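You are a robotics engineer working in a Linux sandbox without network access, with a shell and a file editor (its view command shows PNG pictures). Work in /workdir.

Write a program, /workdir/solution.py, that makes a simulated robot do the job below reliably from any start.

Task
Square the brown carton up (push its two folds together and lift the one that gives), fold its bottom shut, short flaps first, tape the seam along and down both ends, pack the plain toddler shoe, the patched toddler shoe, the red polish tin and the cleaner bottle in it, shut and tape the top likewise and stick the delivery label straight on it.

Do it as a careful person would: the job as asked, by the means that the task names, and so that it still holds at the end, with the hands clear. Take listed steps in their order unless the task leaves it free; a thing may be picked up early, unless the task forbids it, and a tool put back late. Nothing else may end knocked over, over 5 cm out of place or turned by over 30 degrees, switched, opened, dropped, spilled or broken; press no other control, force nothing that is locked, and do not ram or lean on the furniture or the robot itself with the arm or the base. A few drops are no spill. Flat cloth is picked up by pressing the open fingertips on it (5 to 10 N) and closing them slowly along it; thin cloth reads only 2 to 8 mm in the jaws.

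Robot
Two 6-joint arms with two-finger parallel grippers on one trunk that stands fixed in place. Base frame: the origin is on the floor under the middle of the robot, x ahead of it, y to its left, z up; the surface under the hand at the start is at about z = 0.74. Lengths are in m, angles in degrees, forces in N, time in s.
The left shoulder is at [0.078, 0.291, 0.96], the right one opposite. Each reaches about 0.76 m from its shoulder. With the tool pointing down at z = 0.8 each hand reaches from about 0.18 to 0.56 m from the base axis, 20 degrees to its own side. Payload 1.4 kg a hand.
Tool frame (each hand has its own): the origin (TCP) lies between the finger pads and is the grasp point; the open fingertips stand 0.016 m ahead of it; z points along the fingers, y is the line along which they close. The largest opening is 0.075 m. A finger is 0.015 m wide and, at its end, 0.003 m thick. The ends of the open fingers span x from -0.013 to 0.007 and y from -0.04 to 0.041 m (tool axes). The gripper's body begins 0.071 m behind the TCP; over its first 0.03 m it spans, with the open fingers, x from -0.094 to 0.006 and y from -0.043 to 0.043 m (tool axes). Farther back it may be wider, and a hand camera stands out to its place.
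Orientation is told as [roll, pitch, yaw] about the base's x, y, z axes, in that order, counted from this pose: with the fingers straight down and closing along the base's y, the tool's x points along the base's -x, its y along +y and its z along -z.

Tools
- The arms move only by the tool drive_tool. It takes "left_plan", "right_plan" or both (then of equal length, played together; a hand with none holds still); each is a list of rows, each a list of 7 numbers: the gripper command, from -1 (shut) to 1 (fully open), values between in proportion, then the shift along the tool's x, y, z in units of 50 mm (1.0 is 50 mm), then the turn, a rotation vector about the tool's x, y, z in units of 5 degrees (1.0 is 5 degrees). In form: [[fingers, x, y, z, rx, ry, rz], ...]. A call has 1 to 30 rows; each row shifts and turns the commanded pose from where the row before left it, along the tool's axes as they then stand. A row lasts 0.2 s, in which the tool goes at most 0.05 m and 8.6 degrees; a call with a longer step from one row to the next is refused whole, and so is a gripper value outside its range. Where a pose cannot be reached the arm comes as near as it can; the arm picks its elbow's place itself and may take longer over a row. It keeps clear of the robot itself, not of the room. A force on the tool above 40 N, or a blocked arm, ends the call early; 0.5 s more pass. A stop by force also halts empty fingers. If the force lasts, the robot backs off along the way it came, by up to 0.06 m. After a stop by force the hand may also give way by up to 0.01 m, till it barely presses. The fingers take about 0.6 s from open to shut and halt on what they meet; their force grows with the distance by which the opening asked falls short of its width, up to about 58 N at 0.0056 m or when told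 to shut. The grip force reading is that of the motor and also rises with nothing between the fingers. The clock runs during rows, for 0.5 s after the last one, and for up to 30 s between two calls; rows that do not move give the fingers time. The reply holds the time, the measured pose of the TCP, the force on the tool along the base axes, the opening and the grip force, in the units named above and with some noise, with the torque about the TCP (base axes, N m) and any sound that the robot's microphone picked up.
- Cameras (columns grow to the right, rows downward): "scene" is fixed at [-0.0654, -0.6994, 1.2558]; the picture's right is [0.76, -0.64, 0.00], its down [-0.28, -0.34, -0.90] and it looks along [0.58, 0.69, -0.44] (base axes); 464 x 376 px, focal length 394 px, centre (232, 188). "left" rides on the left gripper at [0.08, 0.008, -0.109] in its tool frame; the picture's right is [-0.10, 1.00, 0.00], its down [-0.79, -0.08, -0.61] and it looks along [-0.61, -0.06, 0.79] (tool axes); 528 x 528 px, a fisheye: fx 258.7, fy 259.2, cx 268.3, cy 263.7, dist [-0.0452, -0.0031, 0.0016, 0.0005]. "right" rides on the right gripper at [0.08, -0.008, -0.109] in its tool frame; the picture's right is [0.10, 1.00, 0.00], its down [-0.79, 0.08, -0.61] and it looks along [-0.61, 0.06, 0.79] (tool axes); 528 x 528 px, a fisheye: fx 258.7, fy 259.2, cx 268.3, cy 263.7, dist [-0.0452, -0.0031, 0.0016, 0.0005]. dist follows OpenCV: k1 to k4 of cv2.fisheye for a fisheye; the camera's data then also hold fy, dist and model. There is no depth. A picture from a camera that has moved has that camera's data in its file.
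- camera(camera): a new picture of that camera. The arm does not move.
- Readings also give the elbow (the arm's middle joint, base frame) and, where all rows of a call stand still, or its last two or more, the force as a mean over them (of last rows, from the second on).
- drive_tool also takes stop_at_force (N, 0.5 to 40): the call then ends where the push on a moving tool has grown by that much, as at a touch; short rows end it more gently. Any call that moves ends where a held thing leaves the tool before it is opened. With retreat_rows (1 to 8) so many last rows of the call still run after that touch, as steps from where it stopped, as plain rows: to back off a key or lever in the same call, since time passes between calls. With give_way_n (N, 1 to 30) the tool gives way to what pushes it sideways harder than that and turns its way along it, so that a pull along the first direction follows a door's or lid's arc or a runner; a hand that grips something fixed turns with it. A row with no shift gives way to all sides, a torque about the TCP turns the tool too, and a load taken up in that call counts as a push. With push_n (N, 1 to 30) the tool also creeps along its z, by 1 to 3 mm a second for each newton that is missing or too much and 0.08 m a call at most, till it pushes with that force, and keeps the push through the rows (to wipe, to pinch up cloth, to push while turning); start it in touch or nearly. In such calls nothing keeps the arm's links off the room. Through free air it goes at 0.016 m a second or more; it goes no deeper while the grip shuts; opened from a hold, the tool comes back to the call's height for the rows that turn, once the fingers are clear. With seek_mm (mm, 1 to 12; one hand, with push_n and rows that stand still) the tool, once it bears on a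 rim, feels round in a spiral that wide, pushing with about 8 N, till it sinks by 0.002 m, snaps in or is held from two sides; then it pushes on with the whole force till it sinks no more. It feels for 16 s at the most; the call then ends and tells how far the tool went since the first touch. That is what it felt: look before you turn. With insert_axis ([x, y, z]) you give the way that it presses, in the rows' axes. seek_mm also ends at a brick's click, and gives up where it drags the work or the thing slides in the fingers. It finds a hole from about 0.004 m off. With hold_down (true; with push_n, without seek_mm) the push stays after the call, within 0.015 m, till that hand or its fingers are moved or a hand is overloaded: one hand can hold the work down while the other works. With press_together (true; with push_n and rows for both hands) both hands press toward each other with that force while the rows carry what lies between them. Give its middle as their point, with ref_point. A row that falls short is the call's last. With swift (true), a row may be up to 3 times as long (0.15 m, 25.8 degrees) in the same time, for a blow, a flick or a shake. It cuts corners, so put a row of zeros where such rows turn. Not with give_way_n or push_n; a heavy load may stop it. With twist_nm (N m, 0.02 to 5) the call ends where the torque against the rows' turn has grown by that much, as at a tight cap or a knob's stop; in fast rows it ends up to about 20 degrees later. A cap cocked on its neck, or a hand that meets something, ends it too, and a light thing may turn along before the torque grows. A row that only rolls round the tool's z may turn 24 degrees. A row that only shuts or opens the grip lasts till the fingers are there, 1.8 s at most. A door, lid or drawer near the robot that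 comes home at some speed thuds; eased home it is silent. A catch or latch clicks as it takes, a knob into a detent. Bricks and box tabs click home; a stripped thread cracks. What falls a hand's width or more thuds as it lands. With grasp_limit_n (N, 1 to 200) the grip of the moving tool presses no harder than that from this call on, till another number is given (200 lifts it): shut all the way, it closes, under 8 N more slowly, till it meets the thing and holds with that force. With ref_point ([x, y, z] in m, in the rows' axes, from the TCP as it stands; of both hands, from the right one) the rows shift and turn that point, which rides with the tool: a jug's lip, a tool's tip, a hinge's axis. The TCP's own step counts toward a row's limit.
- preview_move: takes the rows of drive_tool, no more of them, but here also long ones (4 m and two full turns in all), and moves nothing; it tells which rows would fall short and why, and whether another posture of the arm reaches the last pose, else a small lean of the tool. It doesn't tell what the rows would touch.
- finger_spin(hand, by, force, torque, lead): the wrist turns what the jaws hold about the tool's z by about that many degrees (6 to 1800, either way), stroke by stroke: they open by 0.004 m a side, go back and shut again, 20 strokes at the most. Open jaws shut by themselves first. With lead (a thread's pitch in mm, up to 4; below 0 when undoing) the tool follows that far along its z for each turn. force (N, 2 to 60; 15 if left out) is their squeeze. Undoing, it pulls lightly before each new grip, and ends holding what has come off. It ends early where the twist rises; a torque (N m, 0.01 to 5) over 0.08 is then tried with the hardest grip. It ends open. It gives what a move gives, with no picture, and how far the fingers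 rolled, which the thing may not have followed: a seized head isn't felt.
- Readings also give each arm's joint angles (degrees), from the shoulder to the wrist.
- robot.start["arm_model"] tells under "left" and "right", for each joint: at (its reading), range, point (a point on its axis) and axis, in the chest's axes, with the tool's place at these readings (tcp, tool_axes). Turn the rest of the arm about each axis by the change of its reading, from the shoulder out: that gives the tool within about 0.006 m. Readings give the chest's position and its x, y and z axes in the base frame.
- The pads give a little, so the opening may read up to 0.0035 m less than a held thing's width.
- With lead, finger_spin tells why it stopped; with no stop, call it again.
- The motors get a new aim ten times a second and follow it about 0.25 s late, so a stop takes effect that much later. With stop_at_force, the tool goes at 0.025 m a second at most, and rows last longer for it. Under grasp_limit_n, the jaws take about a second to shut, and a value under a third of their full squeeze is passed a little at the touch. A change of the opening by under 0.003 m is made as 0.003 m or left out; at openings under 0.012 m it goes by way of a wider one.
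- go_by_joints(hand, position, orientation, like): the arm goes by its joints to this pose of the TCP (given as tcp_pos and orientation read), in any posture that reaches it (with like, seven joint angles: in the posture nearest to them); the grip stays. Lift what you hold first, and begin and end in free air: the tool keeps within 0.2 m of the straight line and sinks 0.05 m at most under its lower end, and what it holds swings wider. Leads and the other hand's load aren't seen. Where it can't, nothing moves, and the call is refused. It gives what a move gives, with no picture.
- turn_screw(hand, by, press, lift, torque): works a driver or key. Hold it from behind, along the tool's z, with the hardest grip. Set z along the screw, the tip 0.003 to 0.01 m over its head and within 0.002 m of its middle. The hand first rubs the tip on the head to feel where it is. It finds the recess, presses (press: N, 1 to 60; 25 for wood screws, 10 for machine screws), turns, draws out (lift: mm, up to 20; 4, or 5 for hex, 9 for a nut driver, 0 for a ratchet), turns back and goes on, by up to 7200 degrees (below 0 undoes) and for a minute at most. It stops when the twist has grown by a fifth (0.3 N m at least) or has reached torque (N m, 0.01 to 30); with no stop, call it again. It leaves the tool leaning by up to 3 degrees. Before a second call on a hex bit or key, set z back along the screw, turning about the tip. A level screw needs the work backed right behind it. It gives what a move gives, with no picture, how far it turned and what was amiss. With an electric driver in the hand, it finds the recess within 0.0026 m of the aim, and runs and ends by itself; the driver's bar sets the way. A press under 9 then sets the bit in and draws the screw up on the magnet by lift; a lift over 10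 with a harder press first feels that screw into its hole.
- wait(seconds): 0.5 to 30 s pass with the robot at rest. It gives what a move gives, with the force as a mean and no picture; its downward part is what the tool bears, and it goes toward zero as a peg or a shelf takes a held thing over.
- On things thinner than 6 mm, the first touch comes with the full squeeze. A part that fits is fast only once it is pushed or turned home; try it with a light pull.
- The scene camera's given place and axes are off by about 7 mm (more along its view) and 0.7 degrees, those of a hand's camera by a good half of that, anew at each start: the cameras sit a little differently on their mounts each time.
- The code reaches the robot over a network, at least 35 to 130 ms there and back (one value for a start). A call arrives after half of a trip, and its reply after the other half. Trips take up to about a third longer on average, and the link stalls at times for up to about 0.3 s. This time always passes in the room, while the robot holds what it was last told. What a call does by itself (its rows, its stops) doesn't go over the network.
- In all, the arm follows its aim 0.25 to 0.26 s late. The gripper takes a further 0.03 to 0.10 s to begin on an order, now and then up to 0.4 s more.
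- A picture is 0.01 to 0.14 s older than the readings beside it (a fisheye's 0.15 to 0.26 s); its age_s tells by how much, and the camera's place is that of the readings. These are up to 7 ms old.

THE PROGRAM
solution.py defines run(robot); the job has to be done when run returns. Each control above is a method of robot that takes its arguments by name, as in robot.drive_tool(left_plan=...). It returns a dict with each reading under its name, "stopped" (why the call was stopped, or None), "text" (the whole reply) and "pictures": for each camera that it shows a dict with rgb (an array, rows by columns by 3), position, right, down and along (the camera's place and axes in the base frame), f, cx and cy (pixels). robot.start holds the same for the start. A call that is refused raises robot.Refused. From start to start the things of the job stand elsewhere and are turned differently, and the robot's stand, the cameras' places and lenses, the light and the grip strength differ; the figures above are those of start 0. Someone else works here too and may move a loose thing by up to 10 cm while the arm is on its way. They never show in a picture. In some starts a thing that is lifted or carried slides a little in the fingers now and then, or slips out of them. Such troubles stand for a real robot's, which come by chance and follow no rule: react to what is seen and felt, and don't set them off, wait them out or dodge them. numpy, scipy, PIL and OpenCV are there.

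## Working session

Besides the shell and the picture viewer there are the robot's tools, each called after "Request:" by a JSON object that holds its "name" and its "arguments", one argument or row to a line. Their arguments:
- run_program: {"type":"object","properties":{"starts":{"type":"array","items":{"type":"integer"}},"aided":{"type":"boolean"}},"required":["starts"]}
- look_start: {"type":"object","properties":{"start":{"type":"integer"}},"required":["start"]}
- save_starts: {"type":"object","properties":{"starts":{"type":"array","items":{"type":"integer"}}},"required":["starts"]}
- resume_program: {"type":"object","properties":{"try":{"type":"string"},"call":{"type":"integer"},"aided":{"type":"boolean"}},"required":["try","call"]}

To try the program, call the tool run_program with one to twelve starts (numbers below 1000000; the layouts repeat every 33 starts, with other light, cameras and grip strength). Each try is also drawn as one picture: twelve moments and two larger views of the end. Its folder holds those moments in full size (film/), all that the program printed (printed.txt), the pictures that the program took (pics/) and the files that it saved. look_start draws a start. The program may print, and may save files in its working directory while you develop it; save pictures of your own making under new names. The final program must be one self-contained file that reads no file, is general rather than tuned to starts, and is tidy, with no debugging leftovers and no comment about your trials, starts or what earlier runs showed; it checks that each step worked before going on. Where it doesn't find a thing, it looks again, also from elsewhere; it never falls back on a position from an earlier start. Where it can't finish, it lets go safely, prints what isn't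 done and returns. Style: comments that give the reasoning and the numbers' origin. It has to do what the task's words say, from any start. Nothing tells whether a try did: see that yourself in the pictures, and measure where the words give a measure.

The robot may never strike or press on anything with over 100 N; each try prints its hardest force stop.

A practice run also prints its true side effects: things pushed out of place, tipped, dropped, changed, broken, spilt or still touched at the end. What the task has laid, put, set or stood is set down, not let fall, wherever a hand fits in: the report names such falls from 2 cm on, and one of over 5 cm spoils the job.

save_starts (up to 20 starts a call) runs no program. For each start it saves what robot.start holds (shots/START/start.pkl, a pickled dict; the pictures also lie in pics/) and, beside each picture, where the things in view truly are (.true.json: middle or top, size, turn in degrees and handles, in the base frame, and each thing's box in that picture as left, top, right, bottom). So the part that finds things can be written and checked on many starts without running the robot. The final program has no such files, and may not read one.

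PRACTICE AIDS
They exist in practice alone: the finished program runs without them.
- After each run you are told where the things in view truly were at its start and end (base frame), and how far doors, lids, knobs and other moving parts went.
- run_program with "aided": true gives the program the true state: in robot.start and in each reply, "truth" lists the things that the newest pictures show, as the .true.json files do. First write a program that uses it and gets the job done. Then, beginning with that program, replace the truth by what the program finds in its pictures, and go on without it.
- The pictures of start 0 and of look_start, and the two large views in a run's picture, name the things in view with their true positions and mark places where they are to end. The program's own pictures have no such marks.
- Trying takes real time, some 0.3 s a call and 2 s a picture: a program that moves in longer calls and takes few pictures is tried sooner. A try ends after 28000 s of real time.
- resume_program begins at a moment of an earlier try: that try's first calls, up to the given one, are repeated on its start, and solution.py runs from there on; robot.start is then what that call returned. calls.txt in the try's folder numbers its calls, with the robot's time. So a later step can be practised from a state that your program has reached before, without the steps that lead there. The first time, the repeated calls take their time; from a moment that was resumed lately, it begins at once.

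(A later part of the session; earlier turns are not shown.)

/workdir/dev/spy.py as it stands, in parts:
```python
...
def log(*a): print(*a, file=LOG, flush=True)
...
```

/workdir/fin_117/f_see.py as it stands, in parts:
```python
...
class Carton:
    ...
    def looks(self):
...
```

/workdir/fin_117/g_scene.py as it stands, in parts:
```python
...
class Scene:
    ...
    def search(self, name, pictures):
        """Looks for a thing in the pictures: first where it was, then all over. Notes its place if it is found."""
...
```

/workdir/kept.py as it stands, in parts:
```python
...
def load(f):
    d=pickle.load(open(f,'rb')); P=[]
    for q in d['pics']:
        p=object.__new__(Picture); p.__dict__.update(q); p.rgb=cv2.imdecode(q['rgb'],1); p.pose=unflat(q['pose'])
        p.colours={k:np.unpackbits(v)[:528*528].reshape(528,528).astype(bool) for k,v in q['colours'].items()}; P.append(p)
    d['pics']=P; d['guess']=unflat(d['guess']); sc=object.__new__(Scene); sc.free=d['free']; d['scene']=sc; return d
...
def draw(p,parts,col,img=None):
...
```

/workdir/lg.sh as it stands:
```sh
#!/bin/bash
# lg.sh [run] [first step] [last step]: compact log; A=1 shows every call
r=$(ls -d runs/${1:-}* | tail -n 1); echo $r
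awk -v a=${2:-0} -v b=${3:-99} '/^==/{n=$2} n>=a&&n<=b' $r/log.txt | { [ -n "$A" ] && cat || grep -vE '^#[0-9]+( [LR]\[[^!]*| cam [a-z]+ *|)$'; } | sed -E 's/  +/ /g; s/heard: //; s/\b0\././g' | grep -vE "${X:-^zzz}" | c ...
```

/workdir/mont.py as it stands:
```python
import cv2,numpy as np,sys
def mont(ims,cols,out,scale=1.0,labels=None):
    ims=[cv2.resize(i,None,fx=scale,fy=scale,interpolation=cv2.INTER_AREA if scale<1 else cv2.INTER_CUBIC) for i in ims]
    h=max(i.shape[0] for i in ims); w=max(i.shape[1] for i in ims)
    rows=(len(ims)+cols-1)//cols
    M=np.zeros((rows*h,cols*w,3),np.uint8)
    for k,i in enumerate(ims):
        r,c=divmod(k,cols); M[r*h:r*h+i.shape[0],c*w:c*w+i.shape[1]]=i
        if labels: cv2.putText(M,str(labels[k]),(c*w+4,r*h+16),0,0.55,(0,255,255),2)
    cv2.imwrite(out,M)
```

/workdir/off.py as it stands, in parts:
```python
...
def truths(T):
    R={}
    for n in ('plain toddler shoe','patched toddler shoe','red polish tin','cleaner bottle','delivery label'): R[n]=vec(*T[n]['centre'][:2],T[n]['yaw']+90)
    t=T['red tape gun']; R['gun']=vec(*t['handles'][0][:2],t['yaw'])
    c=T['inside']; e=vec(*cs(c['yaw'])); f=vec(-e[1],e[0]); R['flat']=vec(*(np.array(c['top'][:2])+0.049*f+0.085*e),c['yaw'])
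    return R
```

```bash
cd /workdir && sed -n 1,150p fin/j_seal.py
```

```text
def on_flap(hinge, inward, r, angle, radius, gap, corner, push):
    """The hand with axes r and a fingertip's corner on the outer face of a flap that is folded in by an angle."""
    c, s = cs(angle)
    out = UP * s - inward * c
    return tipped(hinge + radius * (UP * c + inward * s) + (0.004 + gap) * out, r, corner).pressing(-push * out)


def flap_angle(rig, hand, corner, hinge, inward):
    """The angle of the flap under the fingertip."""
    arm = rig.pose(hand).at(corner) - hinge
    return math.degrees(math.atan2(arm @ inward, arm[2])) + 3


def spread_long(scene):
    """Bends both long flaps out by 12 degrees, of which a few stay: leaning in by 3, one bars the short flaps."""
    rig, carton = scene.rig, scene.carton
    box = carton.frame()

    def finger(h, how, out, up=0.0, push=0.0):
        tip = vec(0, -SIDE[h] * (SHORT - 0.003 + out), carton.height() - 0.016 + up)
        return (box @ tipped(tip, rot(vec(1, 0, 0), how[0]) @ leaning(180, how[1]))).pressing(-push * SIDE[h] * box.r[:, 1])

    how = {h: best(itertools.product((0, -12), (0, 15, 30, 45, 55)),
                   lambda k: margin(h, finger(h, k, -0.025, 0.035), finger(h, k, 0.02)) / 6, "reach the long flaps") for h in HANDS}
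    rig.fingers(left=0, right=0)
    rig.approach(**{h: finger(h, how[h], -0.025, 0.035) for h in HANDS})
    rig.settle(*HANDS)
    rig.move(speed=0.03, rest=5, **{h: [finger(h, how[h], -0.025), finger(h, how[h], 0), finger(h, how[h], 0.02, 0, 2)] for h in HANDS})
    watch("spread")  # dev
    rig.move(speed=0.05, **{h: [finger(h, how[h], -0.02), finger(h, how[h], -0.025, 0.035)] for h in HANDS})
    rig.park("left")
    scene.locate_carton("right")


def fold_short(scene):
    """Both short flaps at once, so that the pushes cancel. They spring back by 60 degrees, so they are taken to 150."""
    if scene.jammed or scene.carton.lower == SHUT:  # standing the carton up has left a flap leaning in
        spread_long(scene)
    rig, carton, scene.jammed = scene.rig, scene.carton, False
    box = carton.frame()
    inward = {h: -SIDE[h] * box.r[:, 0] for h in HANDS}
    hinge = {h: box.at((LONG * SIDE[h], -0.008, carton.below + WALL - 0.004)) for h in HANDS}

    def finger(h, skew, angle, push=0.0):
        # The ramp of the fingers bears down on the flap's edge: a level push would shear the carton flat.
        lean = np.interp(angle, (0, 15, 30, 60, 90, 120, 135, 150, 165), (12, 14, 18, 27, 30, 27, 23, 17, 8))
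        ahead = np.interp(angle, (30, 60, 90, 150), (40, 33, 24, 18))
        along = -(UP * cs(ahead)[0] + box.r[:, 1] * cs(ahead)[1]) * cs(lean)[0] + inward[h] * cs(lean)[1]
        corner = RAMP_END + (EDGE_END - RAMP_END) * np.interp(angle, (100, 125), (0, 1))
        return on_flap(hinge[h], inward[h], tool_axes(along, -inward[h]) @ rot_z(skew), angle, np.interp(angle, (90, 120), (0.064, 0.058)),
                       np.interp(angle, (0, 15, 30), (0.01, 0.006, 0)), corner, push)

    def fold(*steps, speed=0.03):
        rig.move(speed=speed, rest=2, **{h: [finger(h, skew[h], *step) for step in steps] for h in HANDS})
        angles = [flap_angle(rig, h, EDGE_END, hinge[h], inward[h]) for h in HANDS]
        watch(np.round(angles))  # dev
        return np.mean(angles)

    skew = {h: best((0, 10, 20, 30, -10), lambda k: 0.3 + margin(h, *(finger(h, k, a) for a in (0, 60, 90, 150))) / 16, "reach the short flaps")
            for h in HANDS}
    rig.fingers(left=0, right=0)
    rig.approach(**{h: finger(h, skew[h], 0).shifted(-0.03 * inward[h] + 0.01 * UP) for h in HANDS})
    rig.settle(*HANDS)
    for steps in (((0, 0), (15, 0), (30, 1)), ((45, 2),), ((60, 3),), ((75, 3), (90, 3)), ((105, 3), (120, 3)), ((135, 3), (145, 3))):
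        aim, reached = steps[-1][0], fold(*steps)
        if reached < aim - 20:
            scene.jammed = aim == 30
            rig.move(speed=0.05, **{h: finger(h, skew[h], min(reached, 90)).shifted(0.02 * UP - 0.02 * inward[h]) for h in HANDS})
            raise Trouble("the short flaps jam")
    while reached < 147.5 and aim < 160:
        aim += np.clip(149 - reached, 2, 6)
        reached = fold((aim, 3))
    rig.wait(15)  # the creases creep, which is worth another 10 degrees
    fold(*((angle,) for angle in (135, 120, 105, 90, 70)), speed=0.06)
    rig.move(speed=0.06, **{h: finger(h, skew[h], 45).shifted(0.065 * UP - 0.05 * inward[h]) for h in HANDS})
    scene.set_carton(Carton(carton.place, False, carton.lower, HALF_SHUT))
    rig.park("left")
    scene.locate_carton("right")
    if reached < 140:
        raise Trouble("the short flaps have not gone in")


def holding(box, top, up=0.0, push=0.0):
    """The open left hand across the seam, a finger on each long flap."""
    return (box @ tipped(vec(0.015, 0, top + up), leaning(180, 48), EDGE_END)).pressing(-push * UP)


def holds_flaps(scene):
    return scene.hold is not None and np.linalg.norm(scene.rig.goal["left"].p - holding(scene.hold, scene.carton.height()).p) < 0.025


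def fold_long(scene):
    """Folds both long flaps down and leaves the left hand holding them, for they would spring back by 45 degrees.

    The two pushes lie in one line and the right hand is open, with two points on its flap: else the carton spins.
    """
    if holds_flaps(scene):
        return
    rig, carton, scene.hold = scene.rig, scene.carton, None
    box, top = carton.frame(), carton.below + WALL + 0.002
    s, f = box.r[:, 0], box.r[:, 1]
    axes = {"left": box.r @ rot(vec(1, 0, 0), 12) @ leaning(180, 56), "right": box.r @ leaning(-90, 46)}
    corner = {"left": EDGE_END, "right": RAMP_END}

    def hinge(h, angle):
        return box.at((np.interp(angle, (60, 90), (0, 0.015 if h == "left" else -0.03)), -SHORT * SIDE[h], top - 0.002))

    def finger(h, angle, push=0.0, gap=0.0):
        return on_flap(hinge(h, angle), f * SIDE[h], axes[h], angle, 0.064, np.interp(angle, (0, 30, 90), (0.004, 0.001, -0.002)) + gap, corner[h], push)

    log("   long margins", {h: [round(margin(h, finger(h, a))) for a in (0, 45, 90)] for h in HANDS})
    rig.fingers(left=0, right=0.07)
    rig.approach(**{h: finger(h, 0, gap=0.03) for h in HANDS})
    rig.move(speed=0.08, **{h: finger(h, 0, gap=0.012) for h in HANDS})
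    rig.settle(*HANDS)
    rig.move(speed=0.03, **{h: [finger(h, 0), finger(h, 4, 2)] for h in HANDS})
    # A fingertip that sinks has less lever, and pushes the carton away: each is led by what it lags behind its path.
    lead = {h: np.zeros(3) for h in HANDS}
    for angle, push, keep_lead in ((10, 4, 1), (16, 6, 1), (22, 6, 1), (28, 6, 1), (35, 6, 1), (43, 6, 1), (52, 6, 0.9), (63, 6, 0.7), (76, 6, 0.5), (90, 7, 0)):
        rig.move(speed=0.03, rest=1, **{h: finger(h, angle, push).shifted(keep_lead * lead[h]) for h in HANDS})
        for h in HANDS:
            lag = finger(h, angle).at(corner[h]) - rig.pose(h).at(corner[h])
            lead[h] = np.clip(keep_lead * lead[h] + 0.9 * lag, -0.025, 0.025)
        angles = [flap_angle(rig, h, corner[h], hinge(h, 90), f * SIDE[h]) for h in HANDS]
        log("   angles", angle, np.round(angles), *(np.round(1000 * lead[h] @ box.r) for h in HANDS), tips(box, **corner))
    if max(abs(angle - 88) for angle in angles) > 11:
        raise Trouble("the long flaps have not gone down")
    rig.grip["right"] = -1.0
    rig.move(speed=0.04, right=finger("right", 90, 7).shifted(-0.03 * s))
    for share in (0, 0.33, 0.66, 1):  # one left finger stays on its flap while the other crosses the seam
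        rig.grip["left"] = 0.062 * share / 0.0375 - 1
        rig.move(speed=0.05, left=holding(box, top, 0.003, 4).shifted(-0.031 * (1 - share) * f))
    rig.move(speed=0.04, rest=2, left=holding(box, top, 0, 16))
    rig.move(speed=0.06, right=finger("right", 90, gap=0.03).shifted(-0.04 * s))
    scene.set_carton(Carton(carton.place, False, carton.lower, SHUT))
    if abs(box.local(scene.locate_carton("right").frame().p)[1]) > 0.02:
        raise Trouble("the carton has slid away under the holding hand")
    scene.hold = box


def check_gun(scene):
    """The gun's weight can pivot it between the pads. The red hub of its roll, right before the camera, tells.

    Returns the grip as it now is: each degree takes the roller 3.4 mm off the seam, and 12 mm off the tape misses it.
    """
    picture = scene.look("right")
    picture.pose = GUN_WORK.pose @ scene.rig.arms["right"].mount
    view = View(picture, vec(0.09, 0.01, 0.04), 1, scene.on_table)
```

```bash
cd /workdir && cat kept.py; ls runs/119_start96; cat dev/spy.py | cut -c1-200; python3 - <<'E'
exec(open('off.py').read())
import json
T={}
for f in glob.glob('shots/30/pics/*.true.json'):
    d=json.load(open(f)); d=d if isinstance(d,list) else d.get('things',d)
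    for t in d: T[t['name']]=t
print(truths(T))
E
```

```text
# kept.py: load fits saved by keep(); draw overlays
import glob,pickle,sys,os
from mont import mont
src=''.join(open(f).read() for f in sorted(glob.glob('/workdir/fin/[a-z]_*.py')))
spy=open('/workdir/dev/spy.py').read().replace('open("log.txt", "w")','open("/dev/null","w")')
exec(src+spy); DRY=True
def load(f):
    d=pickle.load(open(f,'rb')); P=[]
    for q in d['pics']:
        p=object.__new__(Picture); p.__dict__.update(q); p.rgb=cv2.imdecode(q['rgb'],1); p.pose=unflat(q['pose'])
        p.colours={k:np.unpackbits(v)[:528*528].reshape(528,528).astype(bool) for k,v in q['colours'].items()}; P.append(p)
    d['pics']=P; d['guess']=unflat(d['guess']); sc=object.__new__(Scene); sc.free=d['free']; d['scene']=sc; return d
def true_carton(d):
    T=d['truth']; g=d['guess']
    if 'brown carton' not in T: return None
    th=next((T[n]['now'] for n in('left wall','right wall') if n in T),None)
    if th is None and 'back wall' in T: th=180-T['back wall']['now']
    f=T['brown carton']; c=np.array(f['centre'][:2])
    if 'back wall' in T: mid=(c+T['back wall']['centre'][:2])/2
    else: return None
    return vec(*mid, f['yaw']+180*round((g.place[2]-f['yaw'])/180), 90-th)
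def draw(p,parts,col,img=None):
    img=p.rgb[...,::-1].copy() if img is None else img
    for solids,_ in parts:
        for s in solids:
            try: h=spatial.ConvexHull(s,qhull_options='QJ')
            except Exception: continue
            E={tuple(sorted(e)) for t in h.simplices for e in itertools.combinations(t,2)} if len(s)>8 else [(i,j) for i in range(len(s)) for j in range(i) if bin(i^j).count('1')==1]
            for i,j in E: cv2.polylines(img,[np.round(16*p.pixels(np.linspace(s[i],s[j],8))).astype(np.int32)],False,col,1,cv2.LINE_AA,4)
    return img
def classes(p):
    img=np.zeros((528,528,3),np.uint8)
    for k,c in dict(teal=(120,120,0),brown=(40,110,190),red=(0,0,255),green=(0,255,0),white=(255,255,255)).items(): img[p.colours[k]]=c
    img[~p.colours['shown']]=60
    return img
calls.txt
film
film.png
fit_062_gun.pkl
fit_067_gun.pkl
fit_080_carton.pkl
fit_091_carton.pkl
fit_102_carton.pkl
fit_131_carton.pkl
fit_156_carton.pkl
fit_183_carton.pkl
fit_209_carton.pkl
fit_222_carton.pkl
fit_235_carton.pkl
fit_248_carton.pkl
fit_261_carton.pkl
fit_264_gun.pkl
fit_269_gun.pkl
fit_281_gun.pkl
log.txt
pics
printed.txt
solution.py
states.pkl


# ---- development only ----
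import pickle, zlib, time, traceback
np.set_printoptions(precision=4, suppress=True, linewidth=200)
LOG = open("log.txt", "w"); STATES = {}; SPY = None
def log(*a): print(*a, file=LOG, flush=True)
def flat(x):
    n = type(x).__name__
    if n in ("Load", "Grip", "Thing"): return {"__nt": n, "v": [flat(v) for v in x]}
    if n in ("Pose", "Arm", "Carton", "Rig", "Scene"): return {"__cls": n, "v": {k: flat(v) for k, v in x.__dict__.items() if k not in ("robot", "reply", "heard")}}
    if isinstance(x, dict): return {k: flat(v) for k, v in x.items()}
    if isinstance(x, (list, tuple)): return type(x)(flat(v) for v in x)
    return x
def unflat(x):
    if isinstance(x, dict) and "__nt" in x: return globals()[x["__nt"]](*[unflat(v) for v in x["v"]])
    if isinstance(x, dict) and "__cls" in x:
        o = object.__new__(globals()[x["__cls"]]); o.__dict__.update(unflat(x["v"])); return o
    if isinstance(x, dict): return {k: unflat(v) for k, v in x.items()}
    if isinstance(x, (list, tuple)): return type(x)(unflat(v) for v in x)
    return x
TAKEN = {"label"}
class Spy:
    def __init__(s, robot):
        s.robot, s.start, s.Refused, s.n, s.truth, s.now, s.rig, s.said = robot, robot.start, robot.Refused, 0, {}, {}, None, ""
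        s.note(robot.start)
    def note(s, r):
        if r.get("truth"):
            s.now = {t["name"].replace("brown carton ", ""): t for t in r["truth"]}
            for n, t in s.now.items():
                if n in s.truth and "flap" not in n and "wall" not in n and "inside" not in n and "cone" not in n and "centre" in t and n != "brown carton":
                    mine = next((k for k, v in dict(TRUE, gun="red tape gun").items() if v == n), None)
                    d = np.subtract(t["centre"], s.truth[n]["centre"])
                    if np.linalg.norm(d[:2]) > 0.008 and not (mine in TAKEN): log("   MOVED", n, np.round(1000 * d), "tilt", t.get("tilt"))
                    if mine in TAKEN and not any(v and v[0] == mine for v in s.scene.held.values()) and mine != "label": TAKEN.discard(mine)
            s.truth.update(s.now)
        if s.rig: TAKEN.update(v[0] for v in s.scene.held.values() if v); TAKEN.update(GOODS if max(v[1] for v in STATES.values() or [(0, 0)]) > 17 else ())
    def angles(s):
        return " ".join("%s=%.0f" % ("".join(w[:2] if i == 0 else w[0] for i, w in enumerate(n.split())), t["now"]) for n, t in sorted(s.now.items()) if "now" in t and abs(t["now"]) > 3 and n not in (
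    def __getattr__(s, name):
        def call(**k):
            r = getattr(s.robot, name)(**k); s.n += 1; s.note(r)
            if name == "camera":
                log("#%d cam %s" % (s.n, k["camera"]), s.angles() if s.angles() != s.said else ""); s.said = s.angles()
            elif name != "wait":
                t = "#%d" % s.n
                for h in HANDS:
                    if h + "_plan" in k and s.rig:
                        t += " %s%s F%s o%.0f e%s" % (h[0].upper(), np.round(1000 * np.array(r[h + "_tcp_pos"])).astype(int).tolist(), np.round(r[h + "_ft_force"]).astype(int).tolist(), r[h + "_openin
                                                      np.round((r[h + "_tcp_pos"] - s.rig.aim[h].p) * 1000).astype(int).tolist())
                extra = [l for l in r["text"].split("\n") if not l.startswith(("clock", "left_", "right_", "chest", "left joints", "right joints", "truth"))]
                log(t.replace(", ", ","), *["!" + e[:150] for e in extra if e])
            return r
        return call
def spied(robot):
    global SPY
    SPY = Spy(robot)
    if RESUME: SPY.start = dict(SPY.start, pictures={h: dict(rgb=0, right=[1,0,0], down=[0,1,0], along=[0,0,1], position=[0,0,0], f=1, fy=1, cx=1, cy=1, dist=[0]) for h in HANDS})
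    return SPY
def resumed(scene):
    rig = scene.rig; done = 0
    if RESUME:
        SPY.n, done, blob = RESUME; old = unflat(pickle.loads(zlib.decompress(blob)))
        fresh = dict(rig.blocks); rig.__dict__.update(old.__dict__.pop("rig").__dict__); scene.__dict__.update(old.__dict__); rig.blocks.update(fresh)
        if "shapes" not in old.__dict__:
            done = done + (done > 7) + (done > 9) + (done > 18) + (done > 20)
            if scene.home is not None:
                keep_ = dict(rig.blocks); scene.remove("carton"); scene.room = work_room(scene); rig.blocks = keep_
        if "ends" not in old.__dict__: y = table_grid(CELL)[scene.free][:, 1]; scene.ends = (y.min(), y.max())
        if "wall" not in rig.blocks: rig.blocks["wall"] = wall_at(table_grid(CELL)[scene.free][:, 1].max() + 0.045)
    SPY.rig = rig; SPY.scene = scene; SPY.first = done
    return done
def checkpoint(scene, done):
    log("== %d %s  call %d t%.0f cpu%.0f" % (done, STEPS[done][0], SPY.n, scene.rig.reply["clock"], time.process_time()))
    STATES[SPY.n] = (SPY.n, done, zlib.compress(pickle.dumps(flat(scene)))); pickle.dump(STATES, open("states.pkl", "wb"))
    if done == UNTIL and "dev_end" in globals(): dev_end(scene)
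    return done == UNTIL
def halted(scene, trouble):
    log("TROUBLE", "" if isinstance(trouble, Trouble) else "BUG " + repr(trouble), trouble, "|", " < ".join(f.name for f in traceback.extract_tb(trouble.__traceback__)[:0:-1] if f.name[0] != "<"))
    if not DRY:
        for c in ("scene", "left", "right"): SPY.camera(camera=c)
    return HALT
TRUE = {"plain shoe": "plain toddler shoe", "patched shoe": "patched toddler shoe", "tin": "red polish tin", "bottle": "cleaner bottle", "label": "delivery label"}
def true_place(name):
    T = SPY.now
    if name in TRUE and TRUE[name] in T: t = T[TRUE[name]]; return vec(*t["centre"][:2], t["yaw"] + 90), t["centre"][2], t.get("tilt", 0)
    if name == "gun" and "red tape gun" in T: t = T["red tape gun"]; return vec(*t["handles"][0][:2], t["yaw"]), t["handles"][0][2], t.get("tilt", 0)
    if name == "carton" and "brown carton" in T:
        t = T["brown carton"]; e = vec(*cs(t["yaw"])); return vec(*(t["centre"][:2] + 0.085 * e), t["yaw"]), 0, 0
    if name == "box" and "brown carton" in T and "back wall" in T:
        return vec(*(np.add(T["brown carton"]["centre"], T["back wall"]["centre"]) / 2)[:2], T["brown carton"]["yaw"]), 0, 0
def compare(name, x):
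    if x is None: return None
    x = x.place if name == "box" else x; t = true_place(name); out = "%.3f %.3f %.0f" % tuple(x)
    if t is None: return out
    d = x - t[0]; turn = 0 if name in ("tin", "bottle") else (d[2] + 90) % 180 - 90 if name == "box" else wrap(d[2])
    return out + " off %.0f %.0f %.0f" % (*d[:2] * 1000, turn) + (" tilt %s" % t[2] if t[2] > 3 else "")
def peek(name, frame):
    if not SPY.truth or DRY: return ""
    SPY.camera(camera="right"); t = true_place(name)
    return name if t is None else "%s %s turn %.0f tilt %s" % (name, np.round(1000 * frame.local((*t[0][:2], t[1]))), wrap(t[0][2] - heading(frame.r[:, 0])), t[2])
DRY = False
def watch(*what):
    if not SPY.truth or DRY: return
    SPY.camera(camera="scene"); t = SPY.now.get("brown carton")
    if t: log("   watch", *what, np.round(1000 * np.array(t["centre"])).astype(int).tolist(), "y%.0f t%s" % (t["yaw"], t.get("tilt", 0)))
def keep(name, pictures, guess, x):
    if DRY or not KEEP: return
    pics = [dict(rgb=cv2.imencode(".png", p.rgb)[1], pose=flat(p.pose), f=p.f, c=p.c, angles=p.angles, radii=p.radii, colours={k: np.packbits(v) for k, v in p.colours.items()}) for p in pictures]
    pickle.dump(dict(name=name, pics=pics, guess=flat(guess), x=x, truth=SPY.now, free=SPY.scene.free), open("fit_%03d_%s.pkl" % (SPY.n, name.replace(" ", "_")), "wb"))
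KEEP = True
def felt(rig, hand):
    q, load = rig.joints(hand), rig.load[hand]
    lag = joints_for(hand, rig.aim[hand]) - q - give_under(hand, q, load.middle, load.weight * UP) - rig.trim[hand]
    G = np.array([give_under(hand, q, load.point, e) for e in np.eye(3)]).T
    W = vec(0.1, 0.1, 0.1, 1, 1, 1) * JOINT_STIFFNESS
    return np.linalg.lstsq(G * W[:, None], lag * W, rcond=None)[0]
def true_box(box):
    if not SPY.truth or DRY: return ""
    SPY.camera(camera="scene"); t = SPY.now.get("brown carton")
    return "" if not t else "wall %s y%.0f t%s" % (np.round(1000 * box.local(t["centre"])).astype(int).tolist(), wrap(t["yaw"] - heading(box.r[:, 0])), t.get("tilt"))
def tips(box, **corner):
    rig = SPY.rig
    out = " ".join("%s%s" % (h[0].upper(), np.round(1000 * box.local(rig.pose(h).at(c))).astype(int).tolist()) for h, c in corner.items())
    if not SPY.truth or DRY: return out
    SPY.camera(camera="scene"); t = true_place("box")
    w = SPY.now.get("brown carton")
    return out + (" box %s" % np.round(1000 * box.local((*t[0][:2], TABLE_Z))[:2]).astype(int).tolist() if t else "") + (" y%.1f t%s" % ((w["yaw"] - heading(box.r[:, 0]) + 90) % 180 - 90, w.get("tilt"
_cmd = Rig._command; OVER = {}
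def _command(s, h, goal):
    q, load = s.arms[h].readings(goal), s.load[h]
    if q is not None and STATES and not DRY:
        q = q + s.trim[h] + give_under(h, q, load.middle, load.weight * UP) + give_under(h, q, load.point, goal.push)
        o = np.maximum(JOINT_LO - q, q - JOINT_HI); k = (list(STATES.values())[-1][1], h)
        if o.max() > OVER.get(k, 1) + 1: OVER[k] = o.max(); log("   OVER", h, "joint", o.argmax(), o.max().round(1), goal.p.round(3))
    return _cmd(s, h, goal)
Rig._command = _command
def true_gun(box):
    if not SPY.truth or DRY: return ""
    SPY.camera(camera="scene"); t = SPY.now.get("red tape gun"); w = SPY.now.get("brown carton")
    if not t or not w: return ""
    a, b = box.local(t["handles"][0]), box.local(t["centre"])
    return "gunf %.0f %.0f roller %.0f wall %s y%.0f" % (1000 * a[1], 1000 * b[1], 1000 * (a[1] + 2.42 * (b[1] - a[1])), np.round(1000 * box.local(w["centre"])[:2]).astype(int).tolist(), wrap(w["yaw"]Traceback (most recent call last):
  File "<stdin>", line 7, in <module>
  File "<string>", line 32, in truths
KeyError: 'red tape gun'
```

```bash
cd /workdir && ls shots/30/pics; python3 - <<'E'
exec(open('kept.py').read())
ims=[]
for n in (156,209):
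    d=load(f'runs/119_start96/fit_{n}_carton.pkl'); c=d['guess']
    for p in d['pics']:
        ims.append(draw(p,c.looks()[:1],(0,255,255)))
im=np.vstack([np.hstack(ims[:2]),np.hstack(ims[2:])]); cv2.imwrite('v/m1.png',cv2.resize(im,None,fx=1.3,fy=1.3,interpolation=cv2.INTER_CUBIC))
E
for r in 107_start30 113_start63; do ./lg.sh $r 0 1 | cut -c1-160; done
```

```text
000_left.json
000_left.png
000_left.true.json
000_right.json
000_right.png
000_right.true.json
000_scene.json
000_scene.png
000_scene.true.json
runs/107_start30
== 0 look round call 0 t0 cpu0
calibrate 573 [ 10 8 112 102 41 0 81 98 99 94 126 45 32 74 36 50 56 42 40] miss .45 play .64 errors .9
 search gun .530 -.487 36 q0.73
 search carton .516 -.118 -73 off 3 1 1 q1.01
 card .84 -.3 .12
 search label .617 .292 5 off 3 2 0 q0.90
 search plain shoe .478 .315 -12 off 7 2 0 q0.53
 search patched shoe .472 .163 -8 off 5 3 0 q0.47
 search tin .680 .088 0 off 5 2 0 q0.70
 search bottle .565 .401 0 off 4 2 0 q0.68
 clutter [ .59 -.66] [.04 .05]
 clutter [ .86 -.67] [.1 .11]
 edge .355 ends [-.72 .525]
== 1 put the tape gun aside call 59 t75 cpu20
 best reach the left fold 0 1
 best reach the left fold 0 1
 search gun .533 -.484 36 off 7 5 -0 q0.68
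 best carry the gun 1
 search gun .534 -.484 37 off 8 5 1 q0.83
runs/113_start63
== 0 look round call 0 t0 cpu0
calibrate 841 [ 8 71 149 163 121 0 75 134 145 102 158 63 47 89 59 73 127 78 20] miss .38 play .57 errors .88
 search gun .533 -.487 37 q0.75 
 search carton .518 -.120 -74 off 4 0 -0 q1.02 
 card .845 -.3 .12
 search label .619 .293 5 off 5 3 -0 q0.85 
 search plain shoe .478 .315 -12 off 7 2 0 q0.54 
 search patched shoe .471 .163 352 off 4 3 0 q0.48 
 search tin .682 .088 0 off 7 2 0 q0.71 
 search bottle .566 .402 0 off 5 3 0 q0.70 
 clutter [ .58 -.66] [.03 .03]
 clutter [ .86 -.67] [.1 .1]
 edge .355 ends [-.72 .53]
== 1 put the tape gun aside call 59 t74 cpu20
 best reach the left fold 0 1
 best reach the left fold 0 1
 search gun .533 -.487 37 off 7 2 1 q0.70 
 best carry the gun 1
 search gun .532 -.487 38 off 6 2 2 q0.76 
```

View /workdir/v/m1.png

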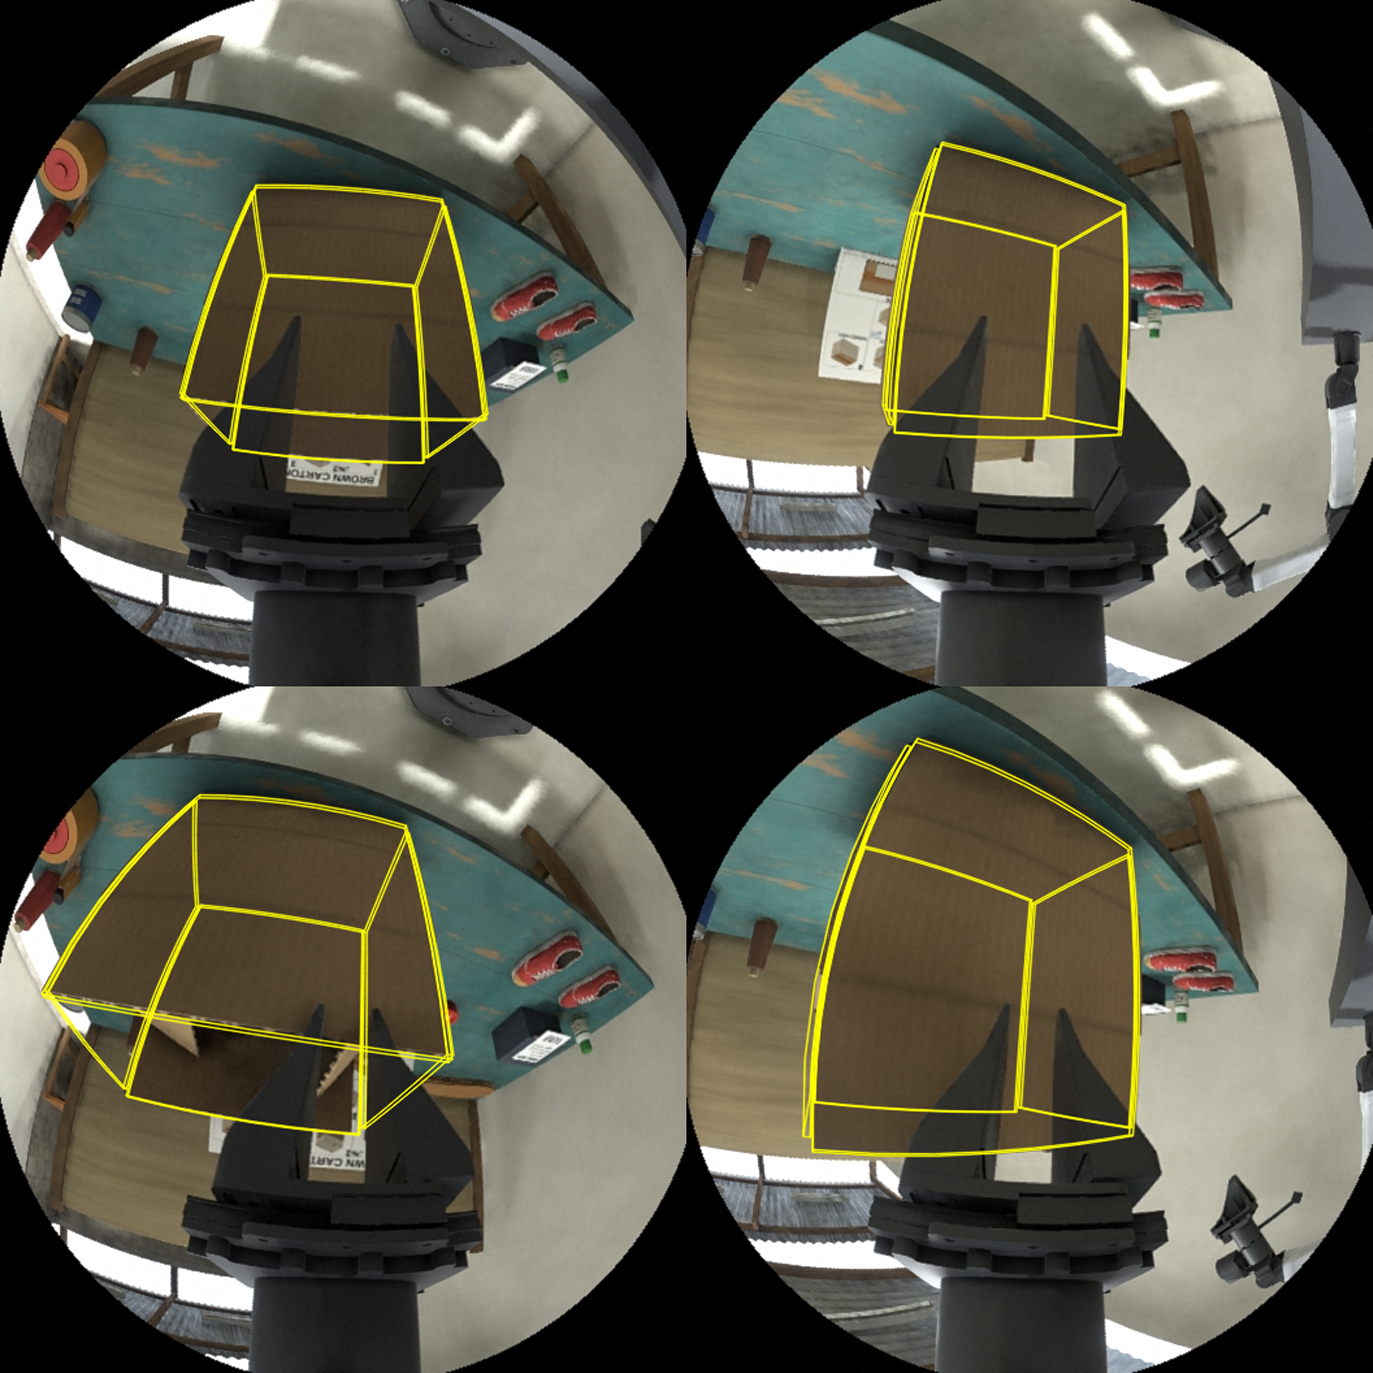

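```bash
cd /workdir && python3 - <<'E'
import glob,re
for f in sorted(glob.glob('runs/1[01]*_start*/log.txt')):
    t=open(f).read()
    m=re.search(r'edge ([\d.]+) ends',t)
    if not m: continue
    edge=float(m.group(1))
    for s in re.split(r'(?m)^(?===)',t):
        if s.startswith('== 5 '):
            c=re.findall(r'carton ([-\d.]+) ([-\d.]+) ([-\d.]+)',s); last=c[-1] if c else None
        if re.match(r'== \d+ fold the short',s):
            k=re.findall(r'short flaps (-?\d+) ([\d.]+)',s); tr=re.findall(r'TROUBLE(.*)\|',s)
            bottom='bottom' in s[:60]
            if last and ((bottom and (edge>0.28 or abs(float(last[0])-max(.385,edge+.1))>0.02)) or tr or any(int(a)!=0 for a,b in k)):
                print(f[5:-8],'B' if bottom else 'T','edge',edge,'over %.0f %.0f %.0f'%(1000*(float(last[0])-max(.385,edge+.1)),1000*(float(last[1])+.18),float(last[2])-108) if bottom else '',k,tr)
E
```

```text
101_start12 B edge 0.205 over 16 13 2 [('0', '1.84'), ('10', '1.3')] []
101_start12 T edge 0.205  [('0', '1.96'), ('30', '1.62')] []
101_start13 B edge 0.165 over 13 15 0 [('0', '1.9'), ('10', '1.41')] []
101_start13 T edge 0.165  [('0', '2.05'), ('20', '1.04')] []
101_start18 B edge 0.205 over 24 12 1 [('0', '1.77'), ('10', '1.32')] []
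101_start18 T edge 0.205  [('0', '1.95'), ('30', '1.61')] []
101_start19 B edge 0.16 over 54 22 1 [('0', '1.64'), ('10', '1.45')] []
101_start19 T edge 0.16  [('0', '1.79'), ('30', '1.5')] []
101_start20 B edge 0.25 over 15 13 1 [('0', '1.85'), ('10', '1.31')] []
101_start20 T edge 0.25  [('0', '1.93'), ('30', '1.61')] []
101_start21 B edge 0.3 over 0 5 -6 [('0', '1.81'), ('0', '1.08')] []
101_start22 B edge 0.205 over 12 13 0 [('0', '1.88'), ('10', '1.38')] []
101_start22 T edge 0.205  [('0', '1.99'), ('30', '1.63')] []
101_start23 B edge 0.22 over 8 13 -1 [('0', '1.92'), ('10', '1.46')] []
101_start23 T edge 0.22  [('0', '1.86'), ('30', '1.55')] []
101_start25 B edge 0.165 over 31 16 0 [('0', '1.77'), ('10', '1.43')] []
101_start25 T edge 0.165  [('0', '2.04'), ('20', '1.05')] []
101_start3 B edge 0.22 over 5 15 0 [('0', '1.95'), ('10', '1.42')] []
101_start9 B edge 0.25 over 4 15 -1 [('0', '1.96'), ('10', '1.45')] []
106_start26 B edge 0.3 over 17 15 0 [('0', '1.75'), ('10', '1.4')] []
106_start26 T edge 0.3  [('0', '1.71'), ('30', '1.44')] []
107_start21 B edge 0.3 over 20 12 1 [('0', '1.68'), ('10', '1.32')] []
107_start21 T edge 0.3  [('0', '1.79'), ('30', '1.5')] []
107_start24 B edge 0.22 over 20 10 1 [('0', '1.78'), ('10', '1.32')] []
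107_start24 T edge 0.22  [('0', '1.94'), ('30', '1.62')] []
107_start27 B edge 0.305 over 30 20 0 [('0', '1.65'), ('10', '1.49')] []
107_start27 T edge 0.305  [('0', '1.78'), ('30', '1.5')] []
107_start28 B edge 0.26 over 24 18 1 [('0', '1.85'), ('10', '1.41')] []
107_start28 T edge 0.26  [('0', '1.91'), ('30', '1.58')] []
107_start29 B edge 0.25 over 23 15 2 [('0', '1.81'), ('10', '1.29')] []
107_start29 T edge 0.25  [('0', '1.81'), ('30', '1.51')] []
107_start3 B edge 0.22 over 9 18 -2 [('0', '1.98'), ('10', '1.6')] []
107_start30 B edge 0.355 over 5 22 -9 [('0', '1.46'), ('0', '1.5')] [' the short flaps jam ']
107_start30 B edge 0.355 over 5 22 -9 [('0', '1.57'), ('0', '1.06')] []
107_start31 B edge 0.165 over 16 14 0 [('0', '1.86'), ('10', '1.37')] []
107_start31 T edge 0.165  [('0', '1.87'), ('30', '1.57')] []
107_start32 B edge 0.215 over 18 15 0 [('0', '1.86'), ('10', '1.44')] []
107_start32 T edge 0.215  [('0', '1.97'), ('20', '1.0')] []
107_start9 B edge 0.245 over 22 17 1 [('0', '1.84'), ('10', '1.38')] []
107_start9 T edge 0.245  [('0', '1.85'), ('30', '1.54')] []
113_start63 B edge 0.355 over 20 20 0 [('0', '1.21'), ('10', '1.49')] []
113_start63 T edge 0.355  [('0', '1.66'), ('30', '1.26')] []
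114_start33 B edge 0.25 over 0 11 0 [('0', '1.94'), ('10', '1.36')] []
114_start33 T edge 0.25  [('0', '1.97'), ('30', '1.63')] []
114_start34 B edge 0.265 over 25 13 1 [('0', '1.78'), ('10', '1.34')] []
114_start34 T edge 0.265  [('0', '1.83'), ('30', '1.53')] []
114_start35 B edge 0.21 over -1 16 -3 [('0', '2.03'), ('10', '1.6')] []
114_start35 T edge 0.21  [('0', '1.99'), ('20', '1.01')] []
114_start37 B edge 0.17 over 3 17 -2 [('0', '2.0'), ('10', '1.53')] []
114_start37 T edge 0.17  [('0', '1.92'), ('30', '1.6')] []
114_start38 B edge 0.155 over 14 13 -4 [('0', '1.89'), ('10', '1.62')] []
114_start38 T edge 0.155  [('0', '1.88'), ('30', '1.58')] []
114_start39 B edge 0.265 over 6 13 0 [('0', '1.92'), ('10', '1.37')] []
114_start39 T edge 0.265  [('0', '1.99'), ('20', '1.01')] []
114_start40 B edge 0.17 over 11 13 0 [('0', '1.88'), ('10', '1.4')] []
114_start40 T edge 0.17  [('0', '1.94'), ('30', '1.6')] []
114_start41 B edge 0.315 over 11 8 0 [('0', '1.57'), ('10', '1.33')] []
114_start41 T edge 0.315  [('0', '1.79'), ('30', '1.47')] []
114_start43 B edge 0.21 over 2 9 0 [('0', '1.91'), ('10', '1.33')] []
114_start43 T edge 0.21  [('0', '1.97'), ('30', '1.61')] []
114_start44 B edge 0.255 over 14 14 2 [('0', '1.86'), ('10', '1.3')] []
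114_start44 T edge 0.255  [('0', '1.99'), ('30', '1.63')] []
114_start45 B edge 0.205 over 20 18 2 [('0', '1.86'), ('10', '1.35')] []
114_start45 T edge 0.205  [('0', '1.91'), ('30', '1.58')] []
114_start46 B edge 0.165 over 18 14 0 [('0', '1.85'), ('10', '1.39')] []
114_start46 T edge 0.165  [('0', '1.86'), ('30', '1.54')] []
117_start69 T edge 0.215  [('0', '1.8'), ('30', '1.5')] []
117_start75 B edge 0.25 over 17 16 -1 [('0', '1.89'), ('10', '1.5')] []
117_start75 T edge 0.25  [('0', '1.86'), ('30', '1.56')] []
117_start80 B edge 0.265 over 10 17 -1 [('0', '1.95'), ('10', '1.52')] []
117_start80 T edge 0.265  [('0', '1.78'), ('30', '1.49')] []
117_start81 B edge 0.35 over 13 12 0 [('0', '1.24'), ('10', '1.4')] []
117_start81 T edge 0.35  [('0', '1.73'), ('30', '1.32')] []
117_start82 B edge 0.305 over 25 12 2 [('0', '1.59'), ('10', '1.32')] []
117_start82 T edge 0.305  [('0', '1.82'), ('30', '1.52')] []
117_start83 B edge 0.24 over 28 18 2 [('0', '1.81'), ('10', '1.37')] []
117_start83 T edge 0.24  [('0', '1.87'), ('30', '1.55')] []
117_start84 B edge 0.205 over 4 13 -1 [('0', '1.95'), ('10', '1.46')] []
117_start84 T edge 0.205  [('0', '1.96'), ('20', '1.0')] []
117_start85 B edge 0.16 over 28 16 1 [('0', '1.79'), ('10', '1.37')] []
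117_start85 T edge 0.16  [('0', '1.91'), ('30', '1.58')] []
117_start86 B edge 0.245 over 5 11 0 [('0', '1.89'), ('10', '1.32')] []
117_start86 T edge 0.245  [('0', '2.08'), ('20', '1.08')] []
117_start87 B edge 0.305 over 18 13 0 [('0', '1.68'), ('10', '1.42')] []
117_start87 T edge 0.305  [('0', '1.77'), ('30', '1.48')] []
117_start88 B edge 0.205 over 23 14 2 [('0', '1.78'), ('10', '1.24')] []
117_start88 T edge 0.205  [('0', '1.92'), ('30', '1.59')] []
117_start89 B edge 0.22 over 0 8 0 [('0', '1.9'), ('10', '1.3')] []
117_start89 T edge 0.22  [('0', '1.78'), ('30', '1.5')] []
119_start102 B edge 0.215 over 9 17 0 [('0', '1.95'), ('10', '1.45')] []
119_start102 T edge 0.215  [('0', '1.89'), ('30', '1.57')] []
119_start118 B edge 0.16 over 9 10 -1 [('0', '1.88'), ('10', '1.43')] []
119_start118 T edge 0.16  [('0', '1.94'), ('30', '1.6')] []
119_start90 B edge 0.215 over 8 13 0 [('0', '1.92'), ('10', '1.39')] []
119_start90 T edge 0.215  [('0', '1.87'), ('30', '1.55')] []
119_start91 B edge 0.165 over 18 15 2 [('0', '1.84'), ('10', '1.3')] []
119_start91 T edge 0.165  [('0', '1.96'), ('30', '1.62')] []
119_start92 B edge 0.3 over 10 10 0 [('0', '1.73'), ('10', '1.33')] []
119_start92 T edge 0.3  [('0', '1.79'), ('30', '1.5')] []
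119_start93 B edge 0.3 over 26 12 1 [('0', '1.62'), ('10', '1.33')] []
119_start93 T edge 0.3  [('0', '1.83'), ('30', '1.53')] []
119_start94 B edge 0.26 over 18 12 0 [('0', '1.82'), ('10', '1.38')] []
119_start94 T edge 0.26  [('0', '1.79'), ('30', '1.51')] []
119_start95 B edge 0.255 over 10 14 0 [('0', '1.91'), ('10', '1.41')] []
119_start95 T edge 0.255  [('0', '1.85'), ('30', '1.55')] []
119_start96 B edge 0.35 over 56 21 0 [('30', '1.14'), ('10', '1.49')] ['  the short flaps jam ']
119_start96 B edge 0.35 over 56 21 0 [('30', '0.74'), ('10', '1.44')] ['  the short flaps jam ']
119_start96 B edge 0.35 over 56 21 0 [] ['  no way is found to reach the short flaps ']
119_start96 B edge 0.35 over 56 21 0 [] ['  no way is found to reach the short flaps ']
119_start96 B edge 0.35 over 56 21 0 [] ['  no way is found to reach the short flaps ']
119_start96 B edge 0.35 over 56 21 0 [] ['  no way is found to reach the short flaps ']
119_start97 B edge 0.165 over 11 13 0 [('0', '1.88'), ('10', '1.4')] []
119_start97 T edge 0.165  [('0', '1.91'), ('30', '1.58')] []
119_start98 B edge 0.21 over 31 15 1 [('0', '1.75'), ('10', '1.37')] []
119_start98 T edge 0.21  [('0', '1.88'), ('30', '1.57')] []
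```

```bash
cd /workdir && grep -n "^13[1-4]\b" runs/119_start96/calls.txt | cut -c1-300; grep -l "robot's body" runs/1*/log.txt; cat fin/c_shape.py; sed -n 1,60p runs/119_start96/calls.txt | tail -3 | cut -c1-200; grep -n "def best" -A14 fin/*.py
```

```text
131:131 249.1 s camera
132:132 250.8 s drive_tool
133:133 256.0 s drive_tool
134:134 256.1 s camera
runs/101_start12/log.txt
runs/107_start21/log.txt
runs/107_start9/log.txt
runs/114_start38/log.txt
runs/119_start96/log.txt


def line_of_balls(a, b, radius, step=None):
    count = 2 + int(np.linalg.norm(np.subtract(b, a)) / (step or radius))
    balls = np.full((count, 4), radius)
    balls[:, :3] = a + np.arange(count)[:, None] / (count - 1) * np.subtract(b, a)
    return balls


@functools.lru_cache
def finger_balls(opening):
    """The two fingers, as balls (x, y, z, radius) in the tool frame. Each is a wedge, measured in the pictures."""
    balls = []
    for z, back, front, thick in ((0.0145, -0.007, 0.0, 0.003), (0.007, -0.014, 0.001, 0.0045), (0.0, -0.021, 0.002, 0.006),
                                  (-0.01, -0.031, 0.004, 0.008), (-0.02, -0.041, 0.005, 0.011),
                                  (-0.03, -0.051, 0.006, 0.015), (-0.04, -0.062, 0.008, 0.02), (-0.053, -0.09, 0.01, 0.026)):
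        for side in (-1, 1):
            y = side * (opening + thick) / 2
            balls.append(line_of_balls((back + thick / 2, y, z), (front - thick / 2, y, z), thick / 2, 0.012))
    return np.vstack(balls)


BODY_BALLS = np.vstack([line_of_balls((-0.088, y, -0.078), (-0.002, y, -0.078), 0.014, 0.018) for y in (-0.033, -0.011, 0.011, 0.033)]
                       + [line_of_balls((-0.044, 0, -0.11), (-0.044, 0, -0.175), 0.03, 0.02),  # the gripper's motor
                          line_of_balls((-0.01, 0, -0.11), (0.07, 0, -0.12), 0.008, 0.015), [[0.08, 0, -0.12, 0.02]]])  # camera


def placed(pose, balls):
    return np.column_stack([pose.at(balls[:, :3]), balls[:, 3]])


def balls_at(hand, q, opening, held=np.zeros((0, 4))):
    """The arm from the elbow on, the hand and what it holds, at joint angles q, in the base frame."""
    (shoulder, elbow, pitch, wrist, tcp), r = arm_frames(hand, q)
    motor = wrist + 0.06 * cross(unit(wrist - pitch), unit(cross(UP, shoulder - arm_base(hand))))
    return np.vstack([placed(Pose(tcp, r), np.vstack([finger_balls(round(opening, 3)), BODY_BALLS, held])),
                      line_of_balls(elbow, pitch, 0.04), line_of_balls(pitch, motor, 0.033), line_of_balls(wrist, motor, 0.032)])


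def hand_balls(hand, pose, opening, *held):
    return balls_at(hand, joints_for(hand, pose), opening, *held)


def gap_between(a, b):
    return float(np.min(spatial.distance.cdist(a[:, :3], b[:, :3]) - a[:, 3:] - b[:, 3]))


def gap_to_block(balls, block, half):
    out = np.abs(block.local(balls[:, :3])) - half
    return float(np.min(np.linalg.norm(np.maximum(out, 0), axis=1) + np.minimum(out.max(axis=1), 0) - balls[:, 3]))


def block_balls(block, half):
    """Balls that fill a box."""
    radius = max(min(half), 0.012)
    spans = [np.linspace(-1, 1, 2 + int(1.5 * (h - radius) / radius)) * (h - radius) if h > radius else (0,) for h in half]
    return np.array([(*block.at(middle), radius) for middle in itertools.product(*spans)])
58 72.4 s camera
59 74.4 s drive_tool
60 97.7 s drive_tool
fin/h_goods.py:28:def best(options, merit, what):
fin/h_goods.py-29-    most, found = easiest(options, merit)
fin/h_goods.py-30-    if most <= 0:
fin/h_goods.py-31-        raise Trouble(f"no way is found to {what}")
fin/h_goods.py-32-    log("   best", what, found if not isinstance(found, Pose) and len(str(found)) < 60 else "", round(most, 2))
fin/h_goods.py-33-    return found
fin/h_goods.py-34-
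fin/h_goods.py-35-
fin/h_goods.py-36-# How a thing is held: the hand's pose in the thing's frame, the opening to come with, the least and the most
fin/h_goods.py-37-# that the jaws read on it, and their force.
fin/h_goods.py-38-Grip = collections.namedtuple("Grip", "pose opening widths force")
fin/h_goods.py-39-PAD, PAD_TIP = vec(-0.009, 0, 0), vec(-0.003, 0, 0.011)  # the pads' middle, and their end
fin/h_goods.py-40-
fin/h_goods.py-41-
fin/h_goods.py-42-def shoe_grip(side, ramp, lean):
```

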